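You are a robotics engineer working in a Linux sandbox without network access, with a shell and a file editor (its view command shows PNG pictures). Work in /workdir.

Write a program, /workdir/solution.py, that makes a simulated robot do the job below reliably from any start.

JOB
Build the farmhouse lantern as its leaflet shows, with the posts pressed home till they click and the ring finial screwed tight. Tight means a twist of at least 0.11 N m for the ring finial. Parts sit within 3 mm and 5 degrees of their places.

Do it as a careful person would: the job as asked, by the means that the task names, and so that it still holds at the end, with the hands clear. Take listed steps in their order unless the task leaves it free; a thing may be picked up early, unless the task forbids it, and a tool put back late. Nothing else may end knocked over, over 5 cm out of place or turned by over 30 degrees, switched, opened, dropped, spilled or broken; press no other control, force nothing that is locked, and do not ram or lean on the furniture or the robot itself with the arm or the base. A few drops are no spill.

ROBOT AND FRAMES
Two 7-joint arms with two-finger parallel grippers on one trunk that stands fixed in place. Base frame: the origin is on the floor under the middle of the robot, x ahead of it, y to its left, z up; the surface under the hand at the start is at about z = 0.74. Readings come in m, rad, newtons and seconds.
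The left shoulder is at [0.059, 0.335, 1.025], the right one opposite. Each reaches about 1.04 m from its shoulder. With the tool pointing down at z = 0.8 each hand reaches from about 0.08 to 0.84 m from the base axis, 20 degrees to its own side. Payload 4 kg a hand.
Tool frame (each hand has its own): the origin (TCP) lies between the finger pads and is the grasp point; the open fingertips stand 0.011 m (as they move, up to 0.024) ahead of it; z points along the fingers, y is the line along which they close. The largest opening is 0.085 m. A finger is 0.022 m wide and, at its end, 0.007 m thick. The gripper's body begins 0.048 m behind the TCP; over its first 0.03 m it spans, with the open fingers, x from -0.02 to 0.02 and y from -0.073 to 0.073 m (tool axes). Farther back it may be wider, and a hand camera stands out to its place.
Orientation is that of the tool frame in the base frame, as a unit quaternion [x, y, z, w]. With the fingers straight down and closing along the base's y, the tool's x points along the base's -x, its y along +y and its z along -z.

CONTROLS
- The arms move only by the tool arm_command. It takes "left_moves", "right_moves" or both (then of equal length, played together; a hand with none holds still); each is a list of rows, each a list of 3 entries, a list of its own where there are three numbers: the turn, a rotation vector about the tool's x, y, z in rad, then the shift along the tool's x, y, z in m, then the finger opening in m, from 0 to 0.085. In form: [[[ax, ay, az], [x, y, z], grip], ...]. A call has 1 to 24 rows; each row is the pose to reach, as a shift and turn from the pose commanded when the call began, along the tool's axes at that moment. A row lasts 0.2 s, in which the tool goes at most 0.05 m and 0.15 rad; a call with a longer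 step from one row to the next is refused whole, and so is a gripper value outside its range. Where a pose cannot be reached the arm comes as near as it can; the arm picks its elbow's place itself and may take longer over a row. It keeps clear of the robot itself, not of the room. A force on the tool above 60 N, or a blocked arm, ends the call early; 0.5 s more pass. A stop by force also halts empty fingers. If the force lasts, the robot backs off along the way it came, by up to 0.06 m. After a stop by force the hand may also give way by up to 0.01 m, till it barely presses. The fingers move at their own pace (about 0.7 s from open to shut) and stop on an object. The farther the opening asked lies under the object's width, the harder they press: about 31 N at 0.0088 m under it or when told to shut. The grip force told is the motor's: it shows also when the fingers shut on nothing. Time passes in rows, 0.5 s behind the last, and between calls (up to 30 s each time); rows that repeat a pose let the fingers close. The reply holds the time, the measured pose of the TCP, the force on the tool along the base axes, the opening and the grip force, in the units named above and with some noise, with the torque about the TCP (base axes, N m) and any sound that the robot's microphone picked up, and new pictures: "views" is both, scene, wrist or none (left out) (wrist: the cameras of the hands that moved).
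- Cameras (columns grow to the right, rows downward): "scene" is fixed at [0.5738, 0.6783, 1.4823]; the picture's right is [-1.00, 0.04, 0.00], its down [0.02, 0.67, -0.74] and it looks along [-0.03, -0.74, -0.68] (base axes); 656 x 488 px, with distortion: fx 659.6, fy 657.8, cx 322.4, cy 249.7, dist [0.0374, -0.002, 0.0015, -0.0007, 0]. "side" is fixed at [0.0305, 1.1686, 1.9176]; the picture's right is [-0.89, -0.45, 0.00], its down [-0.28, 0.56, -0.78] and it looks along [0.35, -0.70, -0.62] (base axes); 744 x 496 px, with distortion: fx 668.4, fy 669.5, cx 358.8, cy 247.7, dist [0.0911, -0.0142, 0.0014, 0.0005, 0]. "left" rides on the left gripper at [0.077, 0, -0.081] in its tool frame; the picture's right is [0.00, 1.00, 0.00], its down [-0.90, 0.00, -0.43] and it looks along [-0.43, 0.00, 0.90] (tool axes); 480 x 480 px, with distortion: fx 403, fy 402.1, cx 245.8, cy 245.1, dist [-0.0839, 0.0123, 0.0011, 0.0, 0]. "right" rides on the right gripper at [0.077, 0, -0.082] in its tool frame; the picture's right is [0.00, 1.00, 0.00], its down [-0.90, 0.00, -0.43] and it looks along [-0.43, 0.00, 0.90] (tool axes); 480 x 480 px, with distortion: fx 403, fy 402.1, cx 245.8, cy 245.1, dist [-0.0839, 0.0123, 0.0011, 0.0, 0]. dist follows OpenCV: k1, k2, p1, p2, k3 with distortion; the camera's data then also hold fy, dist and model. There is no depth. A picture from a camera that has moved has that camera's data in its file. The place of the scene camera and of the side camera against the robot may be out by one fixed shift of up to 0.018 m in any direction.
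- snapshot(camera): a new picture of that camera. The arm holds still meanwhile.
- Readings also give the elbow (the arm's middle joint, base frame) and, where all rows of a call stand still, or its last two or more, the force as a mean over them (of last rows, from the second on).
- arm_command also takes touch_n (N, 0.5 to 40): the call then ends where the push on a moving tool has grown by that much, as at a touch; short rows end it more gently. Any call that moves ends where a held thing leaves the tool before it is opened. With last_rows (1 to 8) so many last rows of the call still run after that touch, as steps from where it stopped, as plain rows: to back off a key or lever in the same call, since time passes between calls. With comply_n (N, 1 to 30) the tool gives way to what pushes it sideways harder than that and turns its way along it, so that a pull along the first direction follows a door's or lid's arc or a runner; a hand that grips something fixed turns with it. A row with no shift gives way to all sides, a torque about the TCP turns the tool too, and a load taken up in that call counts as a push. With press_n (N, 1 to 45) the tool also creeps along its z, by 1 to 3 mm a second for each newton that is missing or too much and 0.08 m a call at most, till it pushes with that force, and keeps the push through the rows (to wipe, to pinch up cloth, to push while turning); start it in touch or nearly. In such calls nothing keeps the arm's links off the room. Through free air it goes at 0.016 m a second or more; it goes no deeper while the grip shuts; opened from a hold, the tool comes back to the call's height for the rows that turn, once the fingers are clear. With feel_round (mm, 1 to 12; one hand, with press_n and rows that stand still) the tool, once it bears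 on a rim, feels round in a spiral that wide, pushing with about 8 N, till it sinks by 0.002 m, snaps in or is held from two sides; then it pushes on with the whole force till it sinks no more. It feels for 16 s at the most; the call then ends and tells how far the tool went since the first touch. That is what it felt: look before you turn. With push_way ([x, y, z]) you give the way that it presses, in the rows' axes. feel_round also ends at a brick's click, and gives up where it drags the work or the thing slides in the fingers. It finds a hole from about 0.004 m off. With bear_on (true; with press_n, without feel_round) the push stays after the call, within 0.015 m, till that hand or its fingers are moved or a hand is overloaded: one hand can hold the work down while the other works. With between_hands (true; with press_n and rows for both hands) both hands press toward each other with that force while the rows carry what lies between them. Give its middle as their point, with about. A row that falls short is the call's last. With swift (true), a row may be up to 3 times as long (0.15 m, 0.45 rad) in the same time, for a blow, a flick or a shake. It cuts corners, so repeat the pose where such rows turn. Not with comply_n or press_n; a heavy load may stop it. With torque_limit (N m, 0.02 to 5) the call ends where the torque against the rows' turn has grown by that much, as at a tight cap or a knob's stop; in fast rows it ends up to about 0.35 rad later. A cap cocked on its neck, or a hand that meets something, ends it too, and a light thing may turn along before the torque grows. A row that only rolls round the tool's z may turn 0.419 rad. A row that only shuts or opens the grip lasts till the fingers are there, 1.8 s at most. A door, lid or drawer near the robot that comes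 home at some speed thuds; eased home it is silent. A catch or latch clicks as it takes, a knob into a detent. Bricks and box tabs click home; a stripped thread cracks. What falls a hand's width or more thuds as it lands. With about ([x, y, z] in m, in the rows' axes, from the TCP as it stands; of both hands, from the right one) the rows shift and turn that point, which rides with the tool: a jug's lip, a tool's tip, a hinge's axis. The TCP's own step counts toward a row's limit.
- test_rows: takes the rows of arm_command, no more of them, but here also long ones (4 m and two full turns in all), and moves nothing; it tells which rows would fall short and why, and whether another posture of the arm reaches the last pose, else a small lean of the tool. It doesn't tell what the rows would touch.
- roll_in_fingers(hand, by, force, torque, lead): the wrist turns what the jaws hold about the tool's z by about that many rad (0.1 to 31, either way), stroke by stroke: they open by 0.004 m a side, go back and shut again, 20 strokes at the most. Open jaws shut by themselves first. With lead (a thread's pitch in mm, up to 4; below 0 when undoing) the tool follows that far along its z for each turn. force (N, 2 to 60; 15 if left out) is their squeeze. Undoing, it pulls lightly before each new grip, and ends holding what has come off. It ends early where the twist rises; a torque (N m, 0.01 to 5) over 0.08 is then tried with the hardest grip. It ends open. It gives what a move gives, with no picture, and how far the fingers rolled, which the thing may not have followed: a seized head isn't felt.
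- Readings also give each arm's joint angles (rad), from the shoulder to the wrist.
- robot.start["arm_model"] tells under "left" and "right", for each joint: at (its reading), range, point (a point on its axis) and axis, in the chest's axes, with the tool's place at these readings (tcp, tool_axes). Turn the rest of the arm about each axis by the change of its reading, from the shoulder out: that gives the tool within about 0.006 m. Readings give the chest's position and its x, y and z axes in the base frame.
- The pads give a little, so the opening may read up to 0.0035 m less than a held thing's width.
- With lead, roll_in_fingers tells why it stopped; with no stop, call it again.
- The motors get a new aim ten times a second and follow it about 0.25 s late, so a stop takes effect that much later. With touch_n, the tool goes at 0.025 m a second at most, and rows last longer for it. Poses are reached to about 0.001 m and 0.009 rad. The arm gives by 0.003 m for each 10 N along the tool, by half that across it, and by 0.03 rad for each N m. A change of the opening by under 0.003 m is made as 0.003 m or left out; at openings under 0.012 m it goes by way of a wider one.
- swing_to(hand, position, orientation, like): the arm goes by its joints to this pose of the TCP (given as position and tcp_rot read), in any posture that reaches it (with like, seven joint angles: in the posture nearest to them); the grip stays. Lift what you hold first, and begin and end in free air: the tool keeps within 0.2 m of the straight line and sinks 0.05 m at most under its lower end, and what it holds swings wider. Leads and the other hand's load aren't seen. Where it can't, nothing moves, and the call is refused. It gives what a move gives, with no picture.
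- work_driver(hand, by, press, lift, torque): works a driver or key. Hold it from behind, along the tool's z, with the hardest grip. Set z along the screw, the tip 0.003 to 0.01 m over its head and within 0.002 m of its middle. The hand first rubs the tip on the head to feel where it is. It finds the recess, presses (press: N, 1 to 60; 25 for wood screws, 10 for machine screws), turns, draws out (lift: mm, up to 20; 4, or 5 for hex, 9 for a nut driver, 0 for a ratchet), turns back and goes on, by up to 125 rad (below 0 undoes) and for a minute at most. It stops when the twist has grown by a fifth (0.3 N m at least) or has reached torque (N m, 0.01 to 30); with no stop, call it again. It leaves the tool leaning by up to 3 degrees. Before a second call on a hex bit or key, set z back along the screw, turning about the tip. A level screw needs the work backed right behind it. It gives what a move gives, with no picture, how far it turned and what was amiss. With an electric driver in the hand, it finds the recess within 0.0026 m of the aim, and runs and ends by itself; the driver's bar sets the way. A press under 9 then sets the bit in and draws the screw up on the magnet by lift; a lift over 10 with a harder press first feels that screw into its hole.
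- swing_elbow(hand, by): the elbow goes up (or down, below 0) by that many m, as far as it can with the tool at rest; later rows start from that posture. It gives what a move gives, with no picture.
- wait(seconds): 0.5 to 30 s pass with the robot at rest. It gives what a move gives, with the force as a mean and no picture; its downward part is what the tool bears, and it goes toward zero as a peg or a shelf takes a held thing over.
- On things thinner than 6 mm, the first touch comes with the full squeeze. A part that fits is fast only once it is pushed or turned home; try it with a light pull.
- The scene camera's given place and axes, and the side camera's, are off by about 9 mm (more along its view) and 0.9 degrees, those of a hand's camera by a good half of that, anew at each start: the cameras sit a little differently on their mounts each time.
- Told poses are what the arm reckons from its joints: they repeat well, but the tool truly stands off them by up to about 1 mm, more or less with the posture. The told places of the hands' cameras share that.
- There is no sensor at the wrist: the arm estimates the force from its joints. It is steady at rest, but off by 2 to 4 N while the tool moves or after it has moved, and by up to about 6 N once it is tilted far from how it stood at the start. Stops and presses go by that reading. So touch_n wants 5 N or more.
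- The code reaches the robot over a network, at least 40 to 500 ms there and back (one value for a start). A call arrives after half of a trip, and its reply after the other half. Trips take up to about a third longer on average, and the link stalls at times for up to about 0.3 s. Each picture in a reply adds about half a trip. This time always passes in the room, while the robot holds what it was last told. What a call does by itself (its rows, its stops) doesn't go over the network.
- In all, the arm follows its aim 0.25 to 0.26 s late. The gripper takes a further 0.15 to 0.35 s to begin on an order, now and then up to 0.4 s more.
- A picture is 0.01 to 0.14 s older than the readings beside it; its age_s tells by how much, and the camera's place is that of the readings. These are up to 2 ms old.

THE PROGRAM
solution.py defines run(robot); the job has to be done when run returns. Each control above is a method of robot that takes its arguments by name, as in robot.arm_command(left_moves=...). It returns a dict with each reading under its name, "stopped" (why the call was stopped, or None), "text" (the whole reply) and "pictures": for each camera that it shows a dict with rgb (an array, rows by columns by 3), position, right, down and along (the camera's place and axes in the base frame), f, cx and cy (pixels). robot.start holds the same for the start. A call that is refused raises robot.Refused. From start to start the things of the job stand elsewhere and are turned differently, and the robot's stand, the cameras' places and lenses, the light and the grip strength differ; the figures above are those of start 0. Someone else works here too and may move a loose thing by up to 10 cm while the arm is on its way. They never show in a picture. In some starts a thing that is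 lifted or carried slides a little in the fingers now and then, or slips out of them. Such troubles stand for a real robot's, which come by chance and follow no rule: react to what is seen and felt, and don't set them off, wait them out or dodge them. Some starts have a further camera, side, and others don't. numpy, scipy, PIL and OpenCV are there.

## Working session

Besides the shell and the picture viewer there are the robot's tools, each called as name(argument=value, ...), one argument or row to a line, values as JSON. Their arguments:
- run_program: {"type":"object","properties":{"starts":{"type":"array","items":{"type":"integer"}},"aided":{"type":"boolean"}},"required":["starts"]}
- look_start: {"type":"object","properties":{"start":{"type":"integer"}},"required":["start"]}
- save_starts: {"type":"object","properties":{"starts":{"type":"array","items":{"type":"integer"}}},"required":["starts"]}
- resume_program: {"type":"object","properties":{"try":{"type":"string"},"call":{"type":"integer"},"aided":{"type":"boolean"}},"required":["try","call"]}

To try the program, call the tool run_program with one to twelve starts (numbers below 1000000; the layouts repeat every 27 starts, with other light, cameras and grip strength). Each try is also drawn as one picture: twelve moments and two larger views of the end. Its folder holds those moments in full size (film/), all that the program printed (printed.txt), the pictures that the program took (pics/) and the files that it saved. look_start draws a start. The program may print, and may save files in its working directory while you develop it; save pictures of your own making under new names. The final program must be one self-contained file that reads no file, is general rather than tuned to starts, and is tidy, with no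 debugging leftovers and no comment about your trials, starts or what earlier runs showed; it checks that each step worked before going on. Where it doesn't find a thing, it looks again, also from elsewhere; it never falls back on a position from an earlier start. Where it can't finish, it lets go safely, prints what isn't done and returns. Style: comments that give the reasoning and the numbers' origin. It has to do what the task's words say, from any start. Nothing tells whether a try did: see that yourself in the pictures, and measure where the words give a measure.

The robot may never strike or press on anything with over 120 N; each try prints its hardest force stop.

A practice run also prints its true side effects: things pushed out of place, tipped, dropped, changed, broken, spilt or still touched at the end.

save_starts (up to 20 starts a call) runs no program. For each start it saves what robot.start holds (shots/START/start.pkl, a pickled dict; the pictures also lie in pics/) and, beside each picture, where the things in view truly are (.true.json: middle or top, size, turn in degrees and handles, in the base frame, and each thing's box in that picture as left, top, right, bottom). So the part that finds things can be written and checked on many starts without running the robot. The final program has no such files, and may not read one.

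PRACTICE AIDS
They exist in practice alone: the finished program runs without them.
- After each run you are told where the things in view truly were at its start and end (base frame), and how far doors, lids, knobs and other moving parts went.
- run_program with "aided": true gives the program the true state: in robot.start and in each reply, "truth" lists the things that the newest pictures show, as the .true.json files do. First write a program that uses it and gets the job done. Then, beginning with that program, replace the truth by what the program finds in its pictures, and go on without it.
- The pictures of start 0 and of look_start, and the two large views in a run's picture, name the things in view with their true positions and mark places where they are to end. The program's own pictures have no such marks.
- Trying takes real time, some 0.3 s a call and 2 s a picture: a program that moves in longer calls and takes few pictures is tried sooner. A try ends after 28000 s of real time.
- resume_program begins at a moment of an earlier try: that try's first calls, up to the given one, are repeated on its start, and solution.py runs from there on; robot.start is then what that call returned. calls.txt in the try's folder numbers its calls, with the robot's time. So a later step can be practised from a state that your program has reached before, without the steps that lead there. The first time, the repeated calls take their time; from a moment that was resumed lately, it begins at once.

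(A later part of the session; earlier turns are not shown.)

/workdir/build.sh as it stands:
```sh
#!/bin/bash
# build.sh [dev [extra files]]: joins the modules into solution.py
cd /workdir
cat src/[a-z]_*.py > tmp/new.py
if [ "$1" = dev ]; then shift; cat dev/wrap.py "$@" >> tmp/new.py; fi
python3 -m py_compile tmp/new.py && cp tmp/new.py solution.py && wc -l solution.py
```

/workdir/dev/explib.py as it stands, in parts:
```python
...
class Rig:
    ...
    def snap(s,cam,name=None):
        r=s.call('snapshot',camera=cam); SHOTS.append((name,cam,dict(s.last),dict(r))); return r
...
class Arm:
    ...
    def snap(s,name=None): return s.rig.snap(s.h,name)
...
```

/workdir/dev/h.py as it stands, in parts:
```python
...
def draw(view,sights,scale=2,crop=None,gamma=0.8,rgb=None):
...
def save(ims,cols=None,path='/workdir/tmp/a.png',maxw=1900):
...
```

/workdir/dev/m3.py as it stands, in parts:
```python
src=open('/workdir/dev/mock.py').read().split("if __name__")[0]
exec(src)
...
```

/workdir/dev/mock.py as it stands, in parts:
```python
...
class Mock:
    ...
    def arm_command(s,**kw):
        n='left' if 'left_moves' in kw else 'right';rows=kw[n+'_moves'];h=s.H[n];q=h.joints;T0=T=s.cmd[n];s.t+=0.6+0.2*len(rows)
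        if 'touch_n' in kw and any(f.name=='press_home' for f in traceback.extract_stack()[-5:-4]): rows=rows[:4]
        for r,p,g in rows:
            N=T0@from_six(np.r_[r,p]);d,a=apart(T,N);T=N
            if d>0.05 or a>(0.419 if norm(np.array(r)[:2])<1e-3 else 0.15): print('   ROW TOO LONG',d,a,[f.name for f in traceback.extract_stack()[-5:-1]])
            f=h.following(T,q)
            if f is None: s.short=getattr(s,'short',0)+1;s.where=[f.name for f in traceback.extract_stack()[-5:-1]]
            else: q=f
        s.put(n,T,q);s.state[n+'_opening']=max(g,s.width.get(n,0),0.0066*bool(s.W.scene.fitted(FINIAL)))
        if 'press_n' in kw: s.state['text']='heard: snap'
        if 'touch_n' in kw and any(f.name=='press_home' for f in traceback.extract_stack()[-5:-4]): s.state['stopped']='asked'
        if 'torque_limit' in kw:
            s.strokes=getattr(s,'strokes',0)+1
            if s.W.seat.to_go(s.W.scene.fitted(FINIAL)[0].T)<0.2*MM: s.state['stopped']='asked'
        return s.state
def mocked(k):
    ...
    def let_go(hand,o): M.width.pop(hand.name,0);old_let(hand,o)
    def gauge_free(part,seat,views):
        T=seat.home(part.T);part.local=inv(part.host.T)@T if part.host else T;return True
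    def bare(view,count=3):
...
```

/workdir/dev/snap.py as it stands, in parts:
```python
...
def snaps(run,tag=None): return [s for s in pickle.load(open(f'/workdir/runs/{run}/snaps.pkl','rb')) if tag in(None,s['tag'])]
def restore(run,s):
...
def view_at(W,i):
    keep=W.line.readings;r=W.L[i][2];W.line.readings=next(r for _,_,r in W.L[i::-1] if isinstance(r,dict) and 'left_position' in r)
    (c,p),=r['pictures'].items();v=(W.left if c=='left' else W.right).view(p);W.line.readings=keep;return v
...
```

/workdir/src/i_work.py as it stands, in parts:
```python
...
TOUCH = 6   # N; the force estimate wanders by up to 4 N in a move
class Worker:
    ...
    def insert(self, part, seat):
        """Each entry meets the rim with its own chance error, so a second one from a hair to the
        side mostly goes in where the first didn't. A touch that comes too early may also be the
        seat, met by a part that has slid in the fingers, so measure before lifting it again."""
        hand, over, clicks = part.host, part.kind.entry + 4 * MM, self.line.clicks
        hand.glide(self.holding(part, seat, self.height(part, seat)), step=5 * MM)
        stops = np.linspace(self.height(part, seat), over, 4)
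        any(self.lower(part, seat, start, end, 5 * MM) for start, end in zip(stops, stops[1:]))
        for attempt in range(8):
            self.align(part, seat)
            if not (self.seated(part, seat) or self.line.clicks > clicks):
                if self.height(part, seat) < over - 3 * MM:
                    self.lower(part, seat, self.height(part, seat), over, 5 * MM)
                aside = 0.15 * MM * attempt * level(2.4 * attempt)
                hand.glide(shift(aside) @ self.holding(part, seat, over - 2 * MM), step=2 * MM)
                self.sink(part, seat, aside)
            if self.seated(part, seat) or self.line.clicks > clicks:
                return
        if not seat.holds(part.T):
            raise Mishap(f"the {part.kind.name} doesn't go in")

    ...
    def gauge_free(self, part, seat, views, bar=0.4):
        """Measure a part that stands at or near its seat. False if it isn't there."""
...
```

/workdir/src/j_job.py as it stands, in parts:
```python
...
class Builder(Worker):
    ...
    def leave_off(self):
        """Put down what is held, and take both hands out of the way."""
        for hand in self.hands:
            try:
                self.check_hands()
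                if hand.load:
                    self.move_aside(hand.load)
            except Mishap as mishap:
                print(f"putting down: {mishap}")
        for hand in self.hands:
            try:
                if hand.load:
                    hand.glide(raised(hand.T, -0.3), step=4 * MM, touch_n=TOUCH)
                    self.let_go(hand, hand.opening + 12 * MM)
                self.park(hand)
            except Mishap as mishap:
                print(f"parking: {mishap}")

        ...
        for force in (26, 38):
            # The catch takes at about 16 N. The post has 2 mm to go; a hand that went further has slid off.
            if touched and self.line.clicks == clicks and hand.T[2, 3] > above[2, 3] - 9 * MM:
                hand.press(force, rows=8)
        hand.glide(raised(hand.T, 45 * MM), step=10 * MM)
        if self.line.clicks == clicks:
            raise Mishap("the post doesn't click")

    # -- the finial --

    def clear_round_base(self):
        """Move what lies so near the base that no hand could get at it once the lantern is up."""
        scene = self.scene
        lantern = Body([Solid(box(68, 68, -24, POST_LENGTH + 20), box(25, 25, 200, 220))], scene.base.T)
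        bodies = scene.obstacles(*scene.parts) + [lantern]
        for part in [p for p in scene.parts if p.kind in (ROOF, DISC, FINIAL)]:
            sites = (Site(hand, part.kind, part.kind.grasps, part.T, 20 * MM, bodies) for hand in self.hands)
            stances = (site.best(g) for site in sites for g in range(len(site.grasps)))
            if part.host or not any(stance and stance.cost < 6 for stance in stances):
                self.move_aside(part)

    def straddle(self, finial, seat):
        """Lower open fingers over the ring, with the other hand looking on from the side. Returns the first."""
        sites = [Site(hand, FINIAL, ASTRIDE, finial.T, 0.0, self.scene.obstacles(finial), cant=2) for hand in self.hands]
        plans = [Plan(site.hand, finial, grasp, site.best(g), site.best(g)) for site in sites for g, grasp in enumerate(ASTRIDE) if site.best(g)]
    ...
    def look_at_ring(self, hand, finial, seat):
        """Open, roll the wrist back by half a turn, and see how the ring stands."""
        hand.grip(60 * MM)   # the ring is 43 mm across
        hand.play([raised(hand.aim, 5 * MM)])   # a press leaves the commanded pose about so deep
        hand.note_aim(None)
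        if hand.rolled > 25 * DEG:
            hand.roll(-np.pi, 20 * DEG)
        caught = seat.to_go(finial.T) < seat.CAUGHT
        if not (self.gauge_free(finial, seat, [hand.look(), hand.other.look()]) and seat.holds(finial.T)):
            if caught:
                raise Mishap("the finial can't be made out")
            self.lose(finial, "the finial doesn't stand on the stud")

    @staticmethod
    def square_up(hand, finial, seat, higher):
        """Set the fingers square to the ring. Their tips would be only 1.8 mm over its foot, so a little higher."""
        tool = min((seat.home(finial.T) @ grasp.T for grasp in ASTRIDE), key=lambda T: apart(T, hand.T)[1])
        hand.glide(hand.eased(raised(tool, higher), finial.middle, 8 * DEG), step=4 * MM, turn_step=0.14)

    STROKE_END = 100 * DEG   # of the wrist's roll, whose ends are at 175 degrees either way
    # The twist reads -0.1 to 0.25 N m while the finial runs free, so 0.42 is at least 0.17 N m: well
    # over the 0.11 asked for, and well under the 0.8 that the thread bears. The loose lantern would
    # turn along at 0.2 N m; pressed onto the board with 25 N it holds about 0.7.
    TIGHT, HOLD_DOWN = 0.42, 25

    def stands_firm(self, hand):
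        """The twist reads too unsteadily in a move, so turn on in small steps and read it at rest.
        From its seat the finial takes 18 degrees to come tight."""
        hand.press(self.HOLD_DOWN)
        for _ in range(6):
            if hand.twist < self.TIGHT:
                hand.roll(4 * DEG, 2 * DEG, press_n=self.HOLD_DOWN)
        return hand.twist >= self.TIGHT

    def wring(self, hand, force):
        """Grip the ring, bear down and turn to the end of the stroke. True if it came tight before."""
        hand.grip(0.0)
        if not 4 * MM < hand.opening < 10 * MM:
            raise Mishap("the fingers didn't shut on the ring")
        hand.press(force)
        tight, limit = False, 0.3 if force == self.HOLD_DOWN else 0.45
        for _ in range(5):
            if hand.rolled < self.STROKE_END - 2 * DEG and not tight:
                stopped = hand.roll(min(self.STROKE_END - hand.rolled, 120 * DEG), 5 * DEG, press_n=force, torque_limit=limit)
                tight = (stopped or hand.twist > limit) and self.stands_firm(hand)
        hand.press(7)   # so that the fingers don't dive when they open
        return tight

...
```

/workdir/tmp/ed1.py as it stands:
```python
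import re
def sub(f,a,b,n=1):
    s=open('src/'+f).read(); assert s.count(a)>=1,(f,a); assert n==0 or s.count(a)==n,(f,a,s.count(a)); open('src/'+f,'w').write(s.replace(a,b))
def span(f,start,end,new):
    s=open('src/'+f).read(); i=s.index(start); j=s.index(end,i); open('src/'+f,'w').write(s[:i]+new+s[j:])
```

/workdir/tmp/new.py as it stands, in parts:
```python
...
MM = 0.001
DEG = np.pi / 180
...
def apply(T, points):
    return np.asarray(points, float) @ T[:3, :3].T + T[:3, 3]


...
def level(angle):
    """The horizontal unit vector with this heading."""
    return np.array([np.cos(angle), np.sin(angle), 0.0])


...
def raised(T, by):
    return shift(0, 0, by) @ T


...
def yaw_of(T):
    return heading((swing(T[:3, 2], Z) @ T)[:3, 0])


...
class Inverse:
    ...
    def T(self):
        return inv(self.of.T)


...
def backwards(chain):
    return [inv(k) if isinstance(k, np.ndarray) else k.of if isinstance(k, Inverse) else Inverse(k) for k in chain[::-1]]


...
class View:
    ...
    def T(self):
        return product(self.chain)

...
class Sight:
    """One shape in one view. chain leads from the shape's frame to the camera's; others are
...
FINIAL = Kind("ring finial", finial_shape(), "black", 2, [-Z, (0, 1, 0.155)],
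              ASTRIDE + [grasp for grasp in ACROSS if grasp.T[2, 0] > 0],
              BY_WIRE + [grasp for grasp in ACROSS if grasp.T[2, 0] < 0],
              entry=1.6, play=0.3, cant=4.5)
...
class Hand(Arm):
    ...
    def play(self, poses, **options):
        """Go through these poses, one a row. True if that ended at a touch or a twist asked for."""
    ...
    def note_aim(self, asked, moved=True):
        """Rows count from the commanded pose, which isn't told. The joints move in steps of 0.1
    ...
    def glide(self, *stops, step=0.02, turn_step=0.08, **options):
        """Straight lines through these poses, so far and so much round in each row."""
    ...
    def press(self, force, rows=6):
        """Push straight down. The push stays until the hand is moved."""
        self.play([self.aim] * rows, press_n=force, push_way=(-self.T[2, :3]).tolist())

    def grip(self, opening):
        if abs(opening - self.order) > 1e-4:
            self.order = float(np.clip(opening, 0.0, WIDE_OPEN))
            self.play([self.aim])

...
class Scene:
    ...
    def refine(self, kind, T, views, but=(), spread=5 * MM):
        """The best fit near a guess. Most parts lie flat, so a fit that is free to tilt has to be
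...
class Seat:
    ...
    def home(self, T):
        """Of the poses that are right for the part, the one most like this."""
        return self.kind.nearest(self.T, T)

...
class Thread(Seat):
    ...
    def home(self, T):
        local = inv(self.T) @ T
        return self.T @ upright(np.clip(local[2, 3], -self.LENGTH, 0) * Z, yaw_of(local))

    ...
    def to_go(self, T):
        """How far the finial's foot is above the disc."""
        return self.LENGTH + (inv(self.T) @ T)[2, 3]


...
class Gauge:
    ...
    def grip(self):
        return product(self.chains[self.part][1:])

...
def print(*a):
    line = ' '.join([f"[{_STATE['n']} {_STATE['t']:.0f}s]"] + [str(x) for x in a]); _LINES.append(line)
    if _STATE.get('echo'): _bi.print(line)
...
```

```bash
cd /workdir; cat > tmp/e.py <<'EOF'
exec(open('tmp/ed1.py').read())
sub('i_work.py','''"""Each entry meets the rim with its own chance error, so a second one from a hair to the
        side mostly goes in where the first didn't. A touch''','''"""Each entry meets the rim with its own chance error, so a second one mostly goes in where the
        first didn't; they spiral outward, since the measure itself may be 1.5 mm off. A touch''')
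sub('i_work.py',"        for attempt in range(8):\n            self.align","        for attempt in range(10):\n            self.align")
sub('i_work.py',"aside = 0.15 * MM * attempt * level(2.4 * attempt)","aside = 0.55 * MM * np.sqrt(attempt) * level(2.4 * attempt + yaw_of(seat.T))")
sub('j_job.py',"hand.glide(raised(hand.T, -0.3), step=4 * MM, touch_n=TOUCH)","hand.glide(raised(hand.T, -0.3), step=2 * MM, touch_n=TOUCH)")
s=open('dev/mock.py').read()
s=s.replace("def gauge_free(part,seat,views):","def gauge_free(part,seat,views,bar=0):")
s=s.replace("<0.2*MM: s.state['stopped']='asked'","<0.2*MM: s.state['stopped']='asked';s.state[n+'_moment']=[0,0,0.5]")
s=s.replace("        if 'torque_limit' in kw:","        if 'torque_limit' in kw and s.W.seat:")
open('dev/mock.py','w').write(s)
EOF
python3 tmp/e.py; ./build.sh dev; export OMP_NUM_THREADS=1; python3 dev/mock.py "[2,4,5,6,9,10]" > tmp/o1 2>&1 & python3 dev/mock.py "[11,13,14,15,17,26]" > tmp/o2 2>&1; wait; cat tmp/o1 tmp/o2 | cut -c1-200
```

```text
2717 solution.py
ring finial: the finial isn't tight
UNFINISHED ring finial
layout 2 t 1143 swings 90 short rows 0  cpu 33
ring finial: the finial isn't tight
UNFINISHED ring finial
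layout 4 t 925 swings 80 short rows 480 ['look_at_ring', 'roll', 'play', 'call'] cpu 38
ring finial: the finial isn't tight
UNFINISHED ring finial
layout 5 t 1101 swings 79 short rows 4 ['approach', 'grip', 'play', 'call'] cpu 37
ring finial: the finial isn't tight
UNFINISHED ring finial
layout 6 t 1078 swings 79 short rows 0  cpu 37
ring finial: the finial isn't tight
UNFINISHED ring finial
layout 9 t 1098 swings 83 short rows 0  cpu 36
ring finial: the finial isn't tight
UNFINISHED ring finial
layout 10 t 1092 swings 80 short rows 0  cpu 32
ring finial: the finial isn't tight
UNFINISHED ring finial
layout 11 t 1096 swings 83 short rows 0  cpu 32
ring finial: the finial isn't tight
UNFINISHED ring finial
layout 13 t 943 swings 84 short rows 502 ['look_at_ring', 'roll', 'play', 'call'] cpu 34
ring finial: the finial isn't tight
UNFINISHED ring finial
layout 14 t 943 swings 82 short rows 480 ['look_at_ring', 'roll', 'play', 'call'] cpu 42
ring finial: the finial isn't tight
UNFINISHED ring finial
layout 15 t 952 swings 84 short rows 480 ['look_at_ring', 'roll', 'play', 'call'] cpu 45
ring finial: the finial isn't tight
UNFINISHED ring finial
layout 17 t 1127 swings 87 short rows 0  cpu 33
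ring finial: the finial isn't tight
UNFINISHED ring finial
layout 26 t 946 swings 81 short rows 480 ['look_at_ring', 'roll', 'play', 'call'] cpu 31
```

```bash
cd /workdir; cat > tmp/e.py <<'EOF'
exec(open('tmp/ed1.py').read())
sub('j_job.py','''        hand.grip(60 * MM)   # the ring is 43 mm across
        hand.play([raised(hand.aim, 5 * MM)])   # a press leaves the commanded pose about so deep
        hand.note_aim(None)
''','''        hand.grip(self.ROUND_RING)
        hand.note_aim(None)
''')
sub('j_job.py','''        hand.press(7)   # so that the fingers don't dive when they open
''','''        # A light press, so that the fingers don't dive when they open. It leaves the commanded pose 5 mm deep.
        hand.press(7)
        hand.grip(self.ROUND_RING)
        hand.play([raised(hand.aim, 5 * MM)])
''')
span('j_job.py',"    STROKE_END = 100","    def stands_firm","")
sub('j_job.py',"    # -- the finial --\n",'''    # -- the finial --

    ROUND_RING = 60 * MM     # an opening that clears the ring, which is 43 mm across
    STROKE_END = 100 * DEG   # of the wrist's roll, whose ends are at 175 degrees either way
    # The twist reads -0.1 to 0.25 N m while the finial runs free, so 0.42 is at least 0.17 N m: well
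    # over the 0.11 asked for, and well under the 0.8 that the thread bears. The loose lantern would
    # turn along at 0.2 N m; pressed onto the board with 25 N it holds about 0.7.
    TIGHT, HOLD_DOWN = 0.42, 25
''')
s=open('dev/mock.py').read()
s=s.replace("T=seat.home(part.T);","T=seat.home(raised(part.T,-0.5*MM*(part.kind is FINIAL and bool(part.host) and seat.to_go(part.T)>5*MM)));")
s=s.replace("        for r,p,g in rows:","        if traceback.extract_stack()[-4].name=='wring': rows=[]\n        g=h.order\n        for r,p,g in rows:")
open('dev/mock.py','w').write(s)
EOF
python3 tmp/e.py; ./build.sh dev; export OMP_NUM_THREADS=1; python3 dev/mock.py "[2,4,14]" > tmp/o1 2>&1 & python3 dev/mock.py "[13,15,26]" > tmp/o2 2>&1; wait; cat tmp/o1 tmp/o2 | cut -c1-200
```

```text
2720 solution.py
layout 2 t 858 swings 90 short rows 0  cpu 32
layout 4 t 831 swings 80 short rows 5 ['approach', 'grip', 'play', 'call'] cpu 35
layout 14 t 849 swings 82 short rows 5 ['approach', 'grip', 'play', 'call'] cpu 39
layout 13 t 845 swings 84 short rows 5 ['approach', 'grip', 'play', 'call'] cpu 34
layout 15 t 858 swings 84 short rows 5 ['approach', 'grip', 'play', 'call'] cpu 41
layout 26 t 852 swings 81 short rows 5 ['approach', 'grip', 'play', 'call'] cpu 31
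```

run_program(
  starts=[137,139,140,141,148,149],
)

```text
start 137: the program ran to its end; ended at 1183 s after 636 calls; force stops 0; side effects: none; picture: runs/025_start137/film.png
truly, at the start (base frame, m): candle holder middle [0.521, -0.323, 0.762], turned 165.0 degrees; boxwood candle ring middle [0.684, -0.282, 0.757], turned -80.0 degrees; pillar candle middle [0.736, -0.175, 0.788], turned -105.0 degrees; cross panel middle [0.525, 0.205, 0.813], turned -90.0 degrees; cross panel middle [0.59, 0.205, 0.813], turned -90.0 degrees; cross panel middle [0.655, 0.205, 0.813], turned -90.0 degrees; cross panel middle [0.72, 0.205, 0.813], turned -90.0 degrees; top frame middle [0.742, -0.494, 0.759], turned 157.0 degrees; lantern roof middle [0.552, -0.499, 0.79], turned 105.0 degrees; roof disc middle [0.505, 0.003, 0.762], turned -90.0 degrees; corner post middle [0.525, 0.075, 0.83], turned -90.0 degrees; corner post middle [0.59, 0.075, 0.83], turned -90.0 degrees; corner post middle [0.655, 0.075, 0.83], turned -90.0 degrees; corner post middle [0.72, 0.075, 0.83], turned -90.0 degrees; ring finial middle [0.596, -0.284, 0.756], turned 32.0 degrees; lantern base middle [0.61, -0.115, 0.761], turned -90.0 degrees
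truly, at the end (base frame, m): candle holder middle [0.612, -0.114, 0.774], turned -179.0 degrees; boxwood candle ring middle [0.611, -0.116, 0.781], turned -66.0 degrees; pillar candle middle [0.612, -0.113, 0.804], turned -105.0 degrees; cross panel middle [0.663, -0.115, 0.837], turned -90.0 degrees; cross panel middle [0.559, -0.115, 0.837], turned -90.0 degrees; cross panel middle [0.611, -0.063, 0.837], turned 0.0 degrees; cross panel middle [0.611, -0.166, 0.837], turned 0.0 degrees; top frame middle [0.612, -0.115, 0.909], turned 180.0 degrees; lantern roof middle [0.612, -0.115, 0.949], turned 89.0 degrees; roof disc middle [0.613, -0.114, 0.978], turned -136.0 degrees; corner post middle [0.56, -0.062, 0.838], turned -89.0 degrees; corner post middle [0.559, -0.166, 0.838], turned 180.0 degrees; corner post middle [0.664, -0.063, 0.838], turned -90.0 degrees; corner post middle [0.663, -0.167, 0.838], turned -90.0 degrees; ring finial middle [0.612, -0.115, 1.01], turned 102.0 degrees
mishaps 1 | [633 1168s] The lantern is built.

start 139: the program ran to its end; ended at 1433 s after 605 calls; force stops 0; side effects: none; picture: runs/025_start139/film.png
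truly, at the start (base frame, m): candle holder middle [0.619, -0.252, 0.762], turned -156.0 degrees; boxwood candle ring middle [0.716, -0.241, 0.757], turned 176.0 degrees; pillar candle middle [0.777, -0.094, 0.788], turned 108.0 degrees; cross panel middle [0.575, 0.255, 0.813], turned -90.0 degrees; cross panel middle [0.64, 0.255, 0.813], turned -90.0 degrees; cross panel middle [0.705, 0.255, 0.813], turned -90.0 degrees; cross panel middle [0.77, 0.255, 0.813], turned -90.0 degrees; top frame middle [0.839, -0.419, 0.757], turned 72.0 degrees; lantern roof middle [0.541, -0.394, 0.79], turned 130.0 degrees; roof disc middle [0.555, 0.053, 0.762], turned -90.0 degrees; corner post middle [0.575, 0.125, 0.83], turned -90.0 degrees; corner post middle [0.64, 0.125, 0.83], turned -90.0 degrees; corner post middle [0.705, 0.125, 0.83], turned -90.0 degrees; corner post middle [0.77, 0.125, 0.83], turned -90.0 degrees; ring finial middle [0.506, -0.247, 0.751], turned 168.0 degrees; lantern base middle [0.66, -0.065, 0.761], turned -90.0 degrees
truly, at the end (base frame, m): candle holder middle [0.661, -0.064, 0.774], turned -140.0 degrees; boxwood candle ring middle [0.66, -0.066, 0.781], turned -169.0 degrees; pillar candle middle [0.661, -0.064, 0.804], turned 124.0 degrees; cross panel middle [0.712, -0.064, 0.837], turned -90.0 degrees; cross panel middle [0.659, -0.012, 0.837], turned 0.0 degrees; cross panel middle [0.66, -0.117, 0.837], turned 0.0 degrees; cross panel middle [0.608, -0.065, 0.837], turned -90.0 degrees; top frame middle [0.66, -0.064, 0.909], turned 90.0 degrees; lantern roof middle [0.66, -0.064, 0.949], turned -180.0 degrees; roof disc middle [0.661, -0.064, 0.978], turned -135.0 degrees; corner post middle [0.608, -0.013, 0.838], turned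 -90.0 degrees; corner post middle [0.608, -0.117, 0.838], turned -90.0 degrees; corner post middle [0.712, -0.013, 0.838], turned -90.0 degrees; corner post middle [0.712, -0.117, 0.838], turned -90.0 degrees; ring finial middle [0.506, -0.247, 0.751], turned 168.0 degrees
mishaps 8 | [602 1420s] Not done: ring finial, and the steps after it.

start 140: the program ran to its end; ended at 1410 s after 700 calls; force stops 0; side effects: none; picture: runs/025_start140/film.png
truly, at the start (base frame, m): candle holder middle [0.525, -0.21, 0.762], turned -79.0 degrees; boxwood candle ring middle [0.68, -0.205, 0.757], turned -90.0 degrees; pillar candle middle [0.767, -0.234, 0.788], turned -157.0 degrees; cross panel middle [0.575, 0.305, 0.813], turned -90.0 degrees; cross panel middle [0.64, 0.305, 0.813], turned -90.0 degrees; cross panel middle [0.705, 0.305, 0.813], turned -90.0 degrees; cross panel middle [0.77, 0.305, 0.813], turned -90.0 degrees; top frame middle [0.755, -0.35, 0.763], turned -90.0 degrees; lantern roof middle [0.578, -0.451, 0.788], turned -22.0 degrees; roof disc middle [0.555, 0.103, 0.762], turned -90.0 degrees; corner post middle [0.575, 0.175, 0.83], turned -90.0 degrees; corner post middle [0.64, 0.175, 0.83], turned -90.0 degrees; corner post middle [0.705, 0.175, 0.83], turned -90.0 degrees; corner post middle [0.77, 0.175, 0.83], turned -90.0 degrees; ring finial middle [0.503, -0.146, 0.75], turned 164.0 degrees; lantern base middle [0.66, -0.015, 0.761], turned -90.0 degrees
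truly, at the end (base frame, m): candle holder middle [0.66, -0.016, 0.774], turned -49.0 degrees; boxwood candle ring middle [0.659, -0.016, 0.781], turned -60.0 degrees; pillar candle middle [0.66, -0.016, 0.804], turned -141.0 degrees; cross panel middle [0.712, -0.016, 0.837], turned -90.0 degrees; cross panel middle [0.66, 0.036, 0.837], turned 0.0 degrees; cross panel middle [0.66, -0.068, 0.837], turned 0.0 degrees; cross panel middle [0.608, -0.015, 0.837], turned -90.0 degrees; top frame middle [0.66, -0.016, 0.909], turned -91.0 degrees; lantern roof middle [0.659, -0.016, 0.949], turned -1.0 degrees; roof disc middle [0.659, -0.016, 0.978], turned -32.0 degrees; corner post middle [0.608, 0.037, 0.838], turned -91.0 degrees; corner post middle [0.607, -0.067, 0.838], turned -91.0 degrees; corner post middle [0.712, 0.036, 0.838], turned -91.0 degrees; corner post middle [0.712, -0.068, 0.838], turned -90.0 degrees; ring finial middle [0.659, -0.016, 1.01], turned 114.0 degrees
mishaps 4 | [697 1396s] The lantern is built.

start 141: the program ran to its end; ended at 1742 s after 746 calls; force stops 0; side effects: none; picture: runs/025_start141/film.png
truly, at the start (base frame, m): candle holder middle [0.508, -0.236, 0.762], turned -105.0 degrees; boxwood candle ring middle [0.63, -0.205, 0.757], turned -90.0 degrees; pillar candle middle [0.737, -0.063, 0.788], turned -83.0 degrees; cross panel middle [0.525, 0.305, 0.813], turned -90.0 degrees; cross panel middle [0.59, 0.305, 0.813], turned -90.0 degrees; cross panel middle [0.655, 0.305, 0.813], turned -90.0 degrees; cross panel middle [0.72, 0.305, 0.813], turned -90.0 degrees; top frame middle [0.762, -0.356, 0.76], turned -11.0 degrees; lantern roof middle [0.47, -0.389, 0.79], turned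 89.0 degrees; roof disc middle [0.505, 0.103, 0.762], turned -90.0 degrees; corner post middle [0.525, 0.175, 0.83], turned -90.0 degrees; corner post middle [0.59, 0.175, 0.83], turned -90.0 degrees; corner post middle [0.655, 0.175, 0.83], turned -90.0 degrees; corner post middle [0.72, 0.175, 0.83], turned -90.0 degrees; ring finial middle [0.604, -0.335, 0.756], turned 129.0 degrees; lantern base middle [0.61, -0.015, 0.761], turned -90.0 degrees
truly, at the end (base frame, m): candle holder middle [0.61, -0.015, 0.774], turned -90.0 degrees; boxwood candle ring middle [0.609, -0.015, 0.781], turned -76.0 degrees; pillar candle middle [0.61, -0.016, 0.804], turned -69.0 degrees; cross panel middle [0.559, -0.015, 0.837], turned -91.0 degrees; cross panel middle [0.611, 0.037, 0.837], turned 0.0 degrees; cross panel middle [0.61, -0.068, 0.837], turned 0.0 degrees; cross panel middle [0.662, -0.015, 0.837], turned -90.0 degrees; top frame middle [0.61, -0.016, 0.909], turned -1.0 degrees; lantern roof middle [0.61, -0.016, 0.949], turned 89.0 degrees; roof disc middle [0.61, -0.016, 0.978], turned -120.0 degrees; corner post middle [0.559, 0.037, 0.838], turned -89.0 degrees; corner post middle [0.663, 0.037, 0.838], turned -91.0 degrees; corner post middle [0.558, -0.067, 0.838], turned -90.0 degrees; corner post middle [0.662, -0.067, 0.838], turned -90.0 degrees; ring finial middle [0.61, -0.016, 1.01], turned 116.0 degrees
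mishaps 5 | [743 1725s] The lantern is built.

start 148: the program ran to its end; ended at 1424 s after 632 calls; force stops 0; side effects: none; picture: runs/025_start148/film.png
truly, at the start (base frame, m): candle holder middle [0.525, -0.286, 0.762], turned -64.0 degrees; boxwood candle ring middle [0.724, -0.247, 0.757], turned -10.0 degrees; pillar candle middle [0.784, -0.118, 0.788], turned -21.0 degrees; cross panel middle [0.575, 0.255, 0.813], turned -90.0 degrees; cross panel middle [0.64, 0.255, 0.813], turned -90.0 degrees; cross panel middle [0.705, 0.255, 0.813], turned -90.0 degrees; cross panel middle [0.77, 0.255, 0.813], turned -90.0 degrees; top frame middle [0.749, -0.494, 0.758], turned 39.0 degrees; lantern roof middle [0.549, -0.497, 0.789], turned -129.0 degrees; roof disc middle [0.555, 0.053, 0.762], turned -90.0 degrees; corner post middle [0.575, 0.125, 0.83], turned -90.0 degrees; corner post middle [0.64, 0.125, 0.83], turned -90.0 degrees; corner post middle [0.705, 0.125, 0.83], turned -90.0 degrees; corner post middle [0.77, 0.125, 0.83], turned -90.0 degrees; ring finial middle [0.528, -0.189, 0.756], turned -146.0 degrees; lantern base middle [0.66, -0.065, 0.761], turned -90.0 degrees
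truly, at the end (base frame, m): candle holder middle [0.661, -0.065, 0.774], turned -36.0 degrees; boxwood candle ring middle [0.66, -0.066, 0.781], turned 5.0 degrees; pillar candle middle [0.661, -0.066, 0.804], turned -5.0 degrees; cross panel middle [0.712, -0.065, 0.837], turned -90.0 degrees; cross panel middle [0.66, -0.013, 0.837], turned 0.0 degrees; cross panel middle [0.66, -0.117, 0.837], turned 0.0 degrees; cross panel middle [0.608, -0.065, 0.837], turned -90.0 degrees; top frame middle [0.661, -0.065, 0.909], turned 90.0 degrees; lantern roof middle [0.66, -0.065, 0.949], turned -90.0 degrees; roof disc middle [0.66, -0.064, 0.978], turned -134.0 degrees; corner post middle [0.608, -0.013, 0.838], turned -90.0 degrees; corner post middle [0.608, -0.117, 0.838], turned -90.0 degrees; corner post middle [0.712, -0.013, 0.838], turned -90.0 degrees; corner post middle [0.712, -0.117, 0.838], turned -90.0 degrees; ring finial middle [0.672, 0.259, 0.76], turned 179.0 degrees
mishaps 8 | [630 1414s] Not done: ring finial, and the steps after it.

start 149: the program ran to its end; ended at 1374 s after 641 calls; force stops 0; side effects: none; picture: runs/025_start149/film.png
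truly, at the start (base frame, m): candle holder middle [0.57, -0.255, 0.762], turned -90.0 degrees; boxwood candle ring middle [0.68, -0.255, 0.757], turned -90.0 degrees; pillar candle middle [0.785, -0.224, 0.788], turned 83.0 degrees; cross panel middle [0.575, 0.255, 0.813], turned -90.0 degrees; cross panel middle [0.64, 0.255, 0.813], turned -90.0 degrees; cross panel middle [0.705, 0.255, 0.813], turned -90.0 degrees; cross panel middle [0.77, 0.255, 0.813], turned -90.0 degrees; top frame middle [0.841, -0.432, 0.757], turned 157.0 degrees; lantern roof middle [0.638, -0.418, 0.79], turned -88.0 degrees; roof disc middle [0.555, 0.053, 0.762], turned -90.0 degrees; corner post middle [0.575, 0.125, 0.83], turned -90.0 degrees; corner post middle [0.64, 0.125, 0.83], turned -90.0 degrees; corner post middle [0.705, 0.125, 0.83], turned -90.0 degrees; corner post middle [0.77, 0.125, 0.83], turned -90.0 degrees; ring finial middle [0.582, -0.183, 0.756], turned -94.0 degrees; lantern base middle [0.66, -0.065, 0.761], turned -90.0 degrees
truly, at the end (base frame, m): candle holder middle [0.659, -0.066, 0.774], turned -74.0 degrees; boxwood candle ring middle [0.66, -0.065, 0.781], turned -75.0 degrees; pillar candle middle [0.66, -0.066, 0.804], turned 99.0 degrees; cross panel middle [0.712, -0.065, 0.837], turned -90.0 degrees; cross panel middle [0.659, -0.014, 0.837], turned 0.0 degrees; cross panel middle [0.659, -0.117, 0.837], turned 0.0 degrees; cross panel middle [0.608, -0.066, 0.837], turned -90.0 degrees; top frame middle [0.659, -0.066, 0.909], turned -180.0 degrees; lantern roof middle [0.659, -0.067, 0.949], turned -90.0 degrees; roof disc middle [0.659, -0.066, 0.978], turned -118.0 degrees; corner post middle [0.608, -0.014, 0.838], turned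 -90.0 degrees; corner post middle [0.608, -0.118, 0.838], turned -90.0 degrees; corner post middle [0.712, -0.013, 0.838], turned -89.0 degrees; corner post middle [0.712, -0.117, 0.838], turned -90.0 degrees; ring finial middle [0.659, -0.067, 1.01], turned 117.0 degrees
mishaps 1 | [638 1358s] The lantern is built.
```

```bash
cd /workdir; for s in 137 139 140 141 148 149; do echo == $s; grep -v "     \|done:" runs/025_start$s/log.txt | cut -c1-140; awk '/sink feet/{n++} /done:/{if(n)printf "%s ", n; n=0} END{print ""}' runs/025_start$s/log.txt; done
```

```text
== 137
[633 1168s] The lantern is built.
1 1 1 1 1 1 1 1 1 1 1 1 1 1 1 
== 139
[478 896s] ring finial: the ring finial is no longer where it was
[496 972s] ring finial: the ring finial is no longer where it was
[514 1047s] ring finial: the ring finial is no longer where it was
[532 1123s] ring finial: the ring finial is no longer where it was
[550 1198s] ring finial: the ring finial is no longer where it was
[566 1272s] ring finial: the ring finial is no longer where it was
[584 1345s] ring finial: the ring finial is no longer where it was
[602 1420s] ring finial: the ring finial is no longer where it was
1 1 1 1 1 1 1 1 1 1 1 1 1 1 
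== 140
[483 876s] ring finial: the ring finial is no longer where it was
[503 959s] ring finial: the ring finial is no longer where it was
[526 1046s] ring finial: the fingers didn't shut on the ring finial
[697 1396s] The lantern is built.
1 1 1 1 2 1 1 1 1 3 1 1 1 1 1 
== 141
[138 294s] post 1: the post doesn't sit right
[172 364s] post 1: the post doesn't sit right
[270 582s] pressing post 3 home: stopped in row 4 (left hand): the held thing left the tool; the commanded pose is now the measured one
[714 1623s] ring finial: the finial jams before it is down on the disc
[743 1725s] The lantern is built.
1 1 1 2 1 1 1 1 2 3 1 1 1 1 1 
== 148
[528 1029s] ring finial: the ring finial isn't at its seat
[554 1118s] ring finial: the ring finial can't be put on a bare spot
[568 1175s] ring finial: the ring finial can't be put on a bare spot
[580 1222s] ring finial: the ring finial can't be put on a bare spot
[592 1265s] ring finial: the ring finial can't be put on a bare spot
[606 1324s] ring finial: the ring finial can't be put on a bare spot
[618 1366s] ring finial: the ring finial can't be put on a bare spot
[630 1414s] ring finial: the ring finial can't be put on a bare spot
1 1 1 1 1 1 1 1 1 3 1 1 1 1 1 
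== 149
[638 1358s] The lantern is built.
1 1 1 1 1 1 1 2 1 1 1 1 1 1 1 
```

View /workdir/runs/025_start137/film.png

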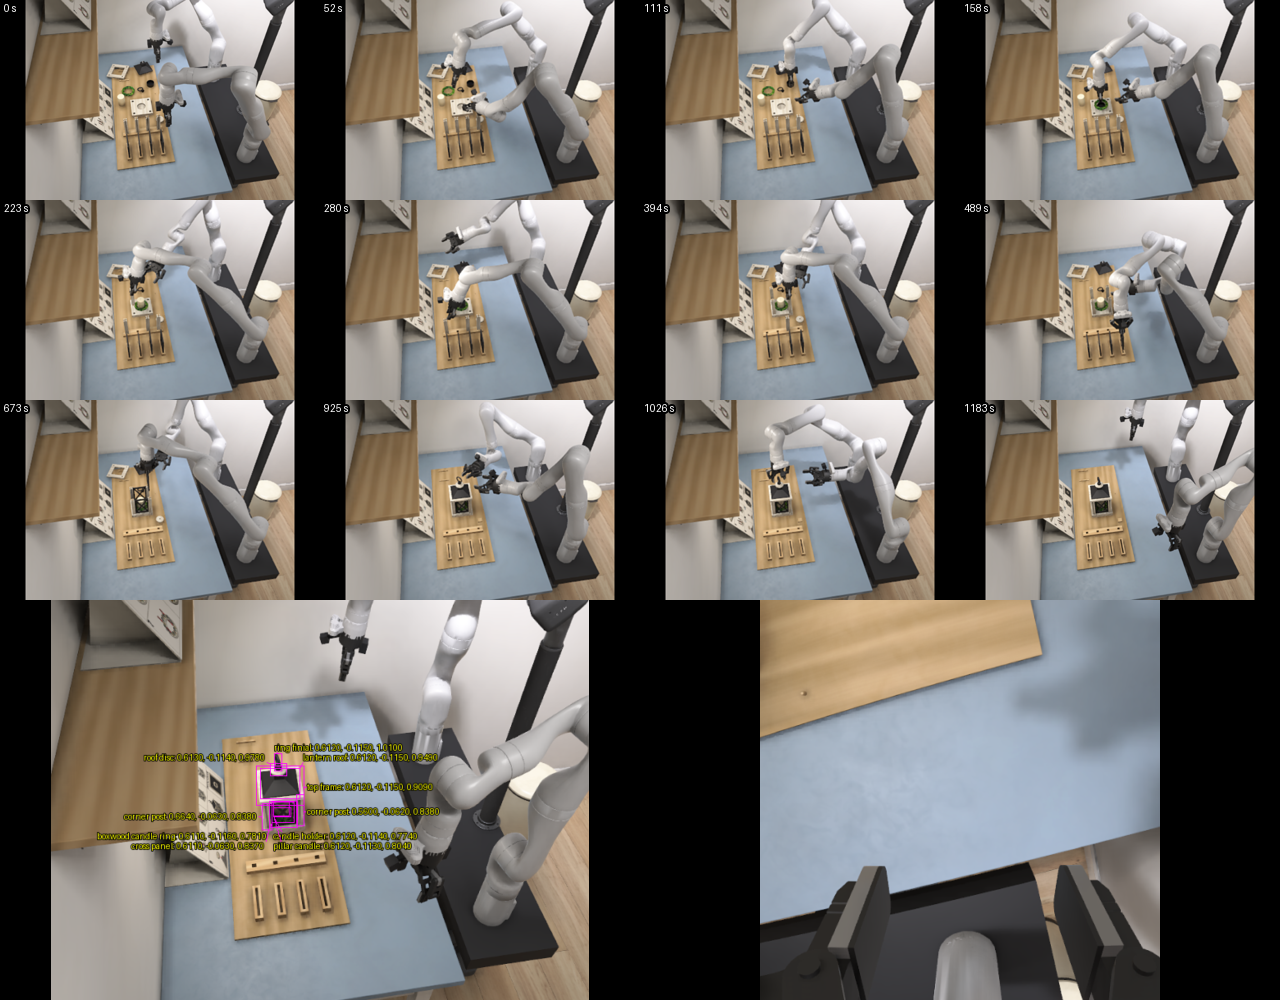

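```bash
cd /workdir; dev/lg 025_start139 1 25 150 | grep -i finial; dev/lg 025_start139 468 497 170; echo; dev/lg 025_start140 1 25 150 | grep -i finial;  dev/lg 025_start140 474 552 170
```

```text
[19 61s] seek ring finial 0 3.5s 
[19 61s] seek ring finial 1 2.5s 
[470 879s] approach right take lean 0 cam 86 at [ 0.51 -0.24  0.77] | leave lean 99 cam -135 at [ 0.65 -0.08  1.02]
[470 879s] viewpoint left lean 75 cam -40 at [0.55 0.03 1.08] 2.5s
[474 891s] refine ring finial edges 0.55 colour [0.59 1.  ] moved [-0.01 -2.28 -0.35  1.86 -0.3  -0.07] 
[476 893s] refine ring finial edges 0.47 colour [0.58 1.  ] moved [ 0.    1.24  0.19 -0.7   0.04 -0.06] 
[478 896s] refine ring finial edges 0.28 colour [0.49 1.  ] moved [-0.01 -2.16 -0.34  0.64 -0.22  0.18] 
[478 896s] ring finial: the ring finial is no longer where it was
[486 931s] follow_lantern True  0.4s
[486 931s] gauge_free ring finial False agree 0.18 lantern 0.89 base [-0.12  0.52 -0.2  -0.32] error [0. 0. 0. 0. 0. 0.] to go 5.90 yaw -180 
[488 948s] seek ring finial 0 1.0s 
[488 948s] seek ring finial 1 1.0s 
[490 958s] approach right take lean 0 cam 81 at [ 0.51 -0.24  0.77] | leave lean 99 cam -135 at [ 0.65 -0.08  1.02]
[490 958s] viewpoint left lean 75 cam -40 at [0.55 0.03 1.08] 2.5s
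[492 967s] refine ring finial edges 0.61 colour [0.56 1.  ] moved [-0.    1.4   0.22 -0.95  0.05 -0.24] 
[494 969s] refine ring finial edges 0.42 colour [0.5 1. ] moved [-0.    0.   -0.   -0.07 -0.09  0.  ] 
[496 972s] refine ring finial edges 0.35 colour [0.41 1.  ] moved [-0.   -2.76 -0.43  0.37 -0.    0.74] 
[496 972s] ring finial: the ring finial is no longer where it was

[19 60s] seek ring finial 0 2.1s 
[19 60s] seek ring finial 1 1.8s 
[475 855s] approach right take lean 0 cam 81 at [ 0.5  -0.14  0.77] | leave lean 99 cam -150 at [ 0.64 -0.03  1.02]
[475 855s] viewpoint left lean 75 cam -80 at [0.64 0.09 1.03] 2.0s
[479 868s] refine ring finial edges 0.76 colour [0.67 1.  ] moved [ 0.   11.47  1.78 -2.2  -0.43  2.82] 
[481 874s] refine ring finial edges 0.44 colour [0.51 1.  ] moved [ 0.    1.52  0.24  0.8  -1.    2.42] 
[483 876s] refine ring finial edges 0.34 colour [0.41 1.  ] moved [ 0.01  1.55  0.24 -0.09 -0.44  1.91] 
[483 876s] ring finial: the ring finial is no longer where it was
[492 912s] follow_lantern True  0.4s
[492 912s] gauge_free ring finial False agree 0.16 lantern 0.88 base [-0.23  0.12  0.12  0.24] error [0. 0. 0. 0. 0. 0.] to go 5.90 yaw 180 
[494 929s] seek ring finial 0 1.0s 
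[494 929s] seek ring finial 1 1.0s 
[496 940s] approach right take lean 0 cam 77 at [ 0.5  -0.14  0.77] | leave lean 99 cam -150 at [ 0.64 -0.03  1.02]
[496 940s] viewpoint left lean 75 cam -80 at [0.64 0.09 1.03] 1.9s
[499 951s] refine ring finial edges 0.70 colour [0.67 1.  ] moved [-0.    0.41  0.06  0.7  -0.47  0.57] 
[501 956s] refine ring finial edges 0.50 colour [0.56 1.  ] moved [-0.    0.54  0.08  0.01 -0.68  0.63] 
[503 959s] refine ring finial edges 0.33 colour [0.46 1.  ] moved [-0.01  0.1   0.02 -0.98 -0.24  0.3 ] 
[503 959s] ring finial: the ring finial is no longer where it was
[512 996s] follow_lantern True  0.3s
[512 996s] gauge_free ring finial False agree 0.19 lantern 0.88 base [-0.25  0.14  0.09  0.28] error [0. 0. 0. 0. 0. 0.] to go 5.90 yaw 180 
[514 1013s] seek ring finial 0 1.0s 
[514 1013s] seek ring finial 1 1.0s 
[516 1023s] approach right take lean 0 cam 70 at [ 0.51 -0.14  0.77] | leave lean 99 cam -150 at [ 0.64 -0.02  1.02]
[516 1023s] viewpoint left lean 75 cam -80 at [0.64 0.09 1.03] 2.0s
[519 1035s] refine ring finial edges 0.68 colour [0.59 1.  ] moved [-0.    1.39  0.22  0.93 -0.44  3.12] 
[521 1039s] refine ring finial edges 0.55 colour [0.56 1.  ] moved [ 3.04  0.41 -1.81 -0.36  3.15  0.64] 
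[523 1041s] refine ring finial edges 0.45 colour [0.57 1.  ] moved [ 2.07 -0.   -2.62  0.15  1.7   0.07] 
[526 1046s] ring finial: the fingers didn't shut on the ring finial
[535 1082s] follow_lantern True  0.3s
[535 1082s] gauge_free ring finial False agree 0.16 lantern 0.88 base [-0.21  0.15  0.14  0.08] error [0. 0. 0. 0. 0. 0.] to go 5.90 yaw 180 
[537 1099s] seek ring finial 1 0.9s 
[539 1105s] approach right take lean 5 cam 36 at [ 0.48 -0.13  0.77] | leave lean 98 cam -63 at [ 0.65 -0.03  1.02]
[539 1105s] viewpoint left lean 75 cam -40 at [0.54 0.09 1.08] 1.6s
[542 1115s] refine ring finial edges 0.90 colour [0.86 1.  ] moved [ 0.01 -0.1  -0.03  0.47  0.34 -0.55] 
[544 1117s] refine ring finial edges 0.89 colour [0.83 1.  ] moved [-0.   -0.04 -0.01  0.33 -0.11  0.12] 
[546 1120s] refine ring finial edges 0.86 colour [0.73 1.  ] moved [-0.41 -0.19 -3.5  -0.25 -0.56 -0.02] 
[549 1125s] take width 41.4 in hand [-0.    0.09 -0.    0.21  0.    0.04]
```

```bash
cd /workdir; cat > dev/s17.py <<'EOF'
exec(open('/workdir/dev/snap.py').read())
ims=[]
for arg in sys.argv[1:]:
    run,n=arg.split(':');n=int(n);s=[s for s in snaps(run,'check') if s['n']==n][0]
    W=restore(run,s);p=W.part;v=view_at(W,n);T,e=W.scene.refine(p.kind,p.T,[v],[p],spread=2.5*MM)
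    S=Sight(v,p.kind.shape,backwards(v.chain)+[T]);print(arg,round(e,2),apply(T,p.kind.shape.middle),T[:3,2],T[:3,1])
    ims.append(cv2.resize(draw(v,[S],3,'auto',0.6),(420,420)))
save(ims,3)
EOF
OMP_NUM_THREADS=1 python3 dev/s17.py 025_start139:474 025_start139:476 025_start139:478 025_start140:479 025_start140:481 025_start140:483
```

```text
025_start139:474 0.55 [ 0.506 -0.248  0.755] [ 0.029  0.988 -0.153] [-0.004 -0.153 -0.988]
025_start139:476 0.47 [ 0.505 -0.248  0.755] [ 0.051  0.987 -0.153] [-0.008 -0.153 -0.988]
025_start139:478 0.28 [ 0.505 -0.248  0.755] [ 0.013  0.988 -0.153] [-0.002 -0.153 -0.988]
025_start140:479 0.76 [ 0.505 -0.146  0.755] [ 0.355  0.922 -0.153] [-0.055 -0.143 -0.988]
025_start140:481 0.44 [ 0.508 -0.144  0.756] [ 0.38   0.912 -0.153] [-0.059 -0.141 -0.988]
025_start140:483 0.34 [ 0.509 -0.143  0.756] [ 0.404  0.902 -0.153] [-0.063 -0.14  -0.988]
```

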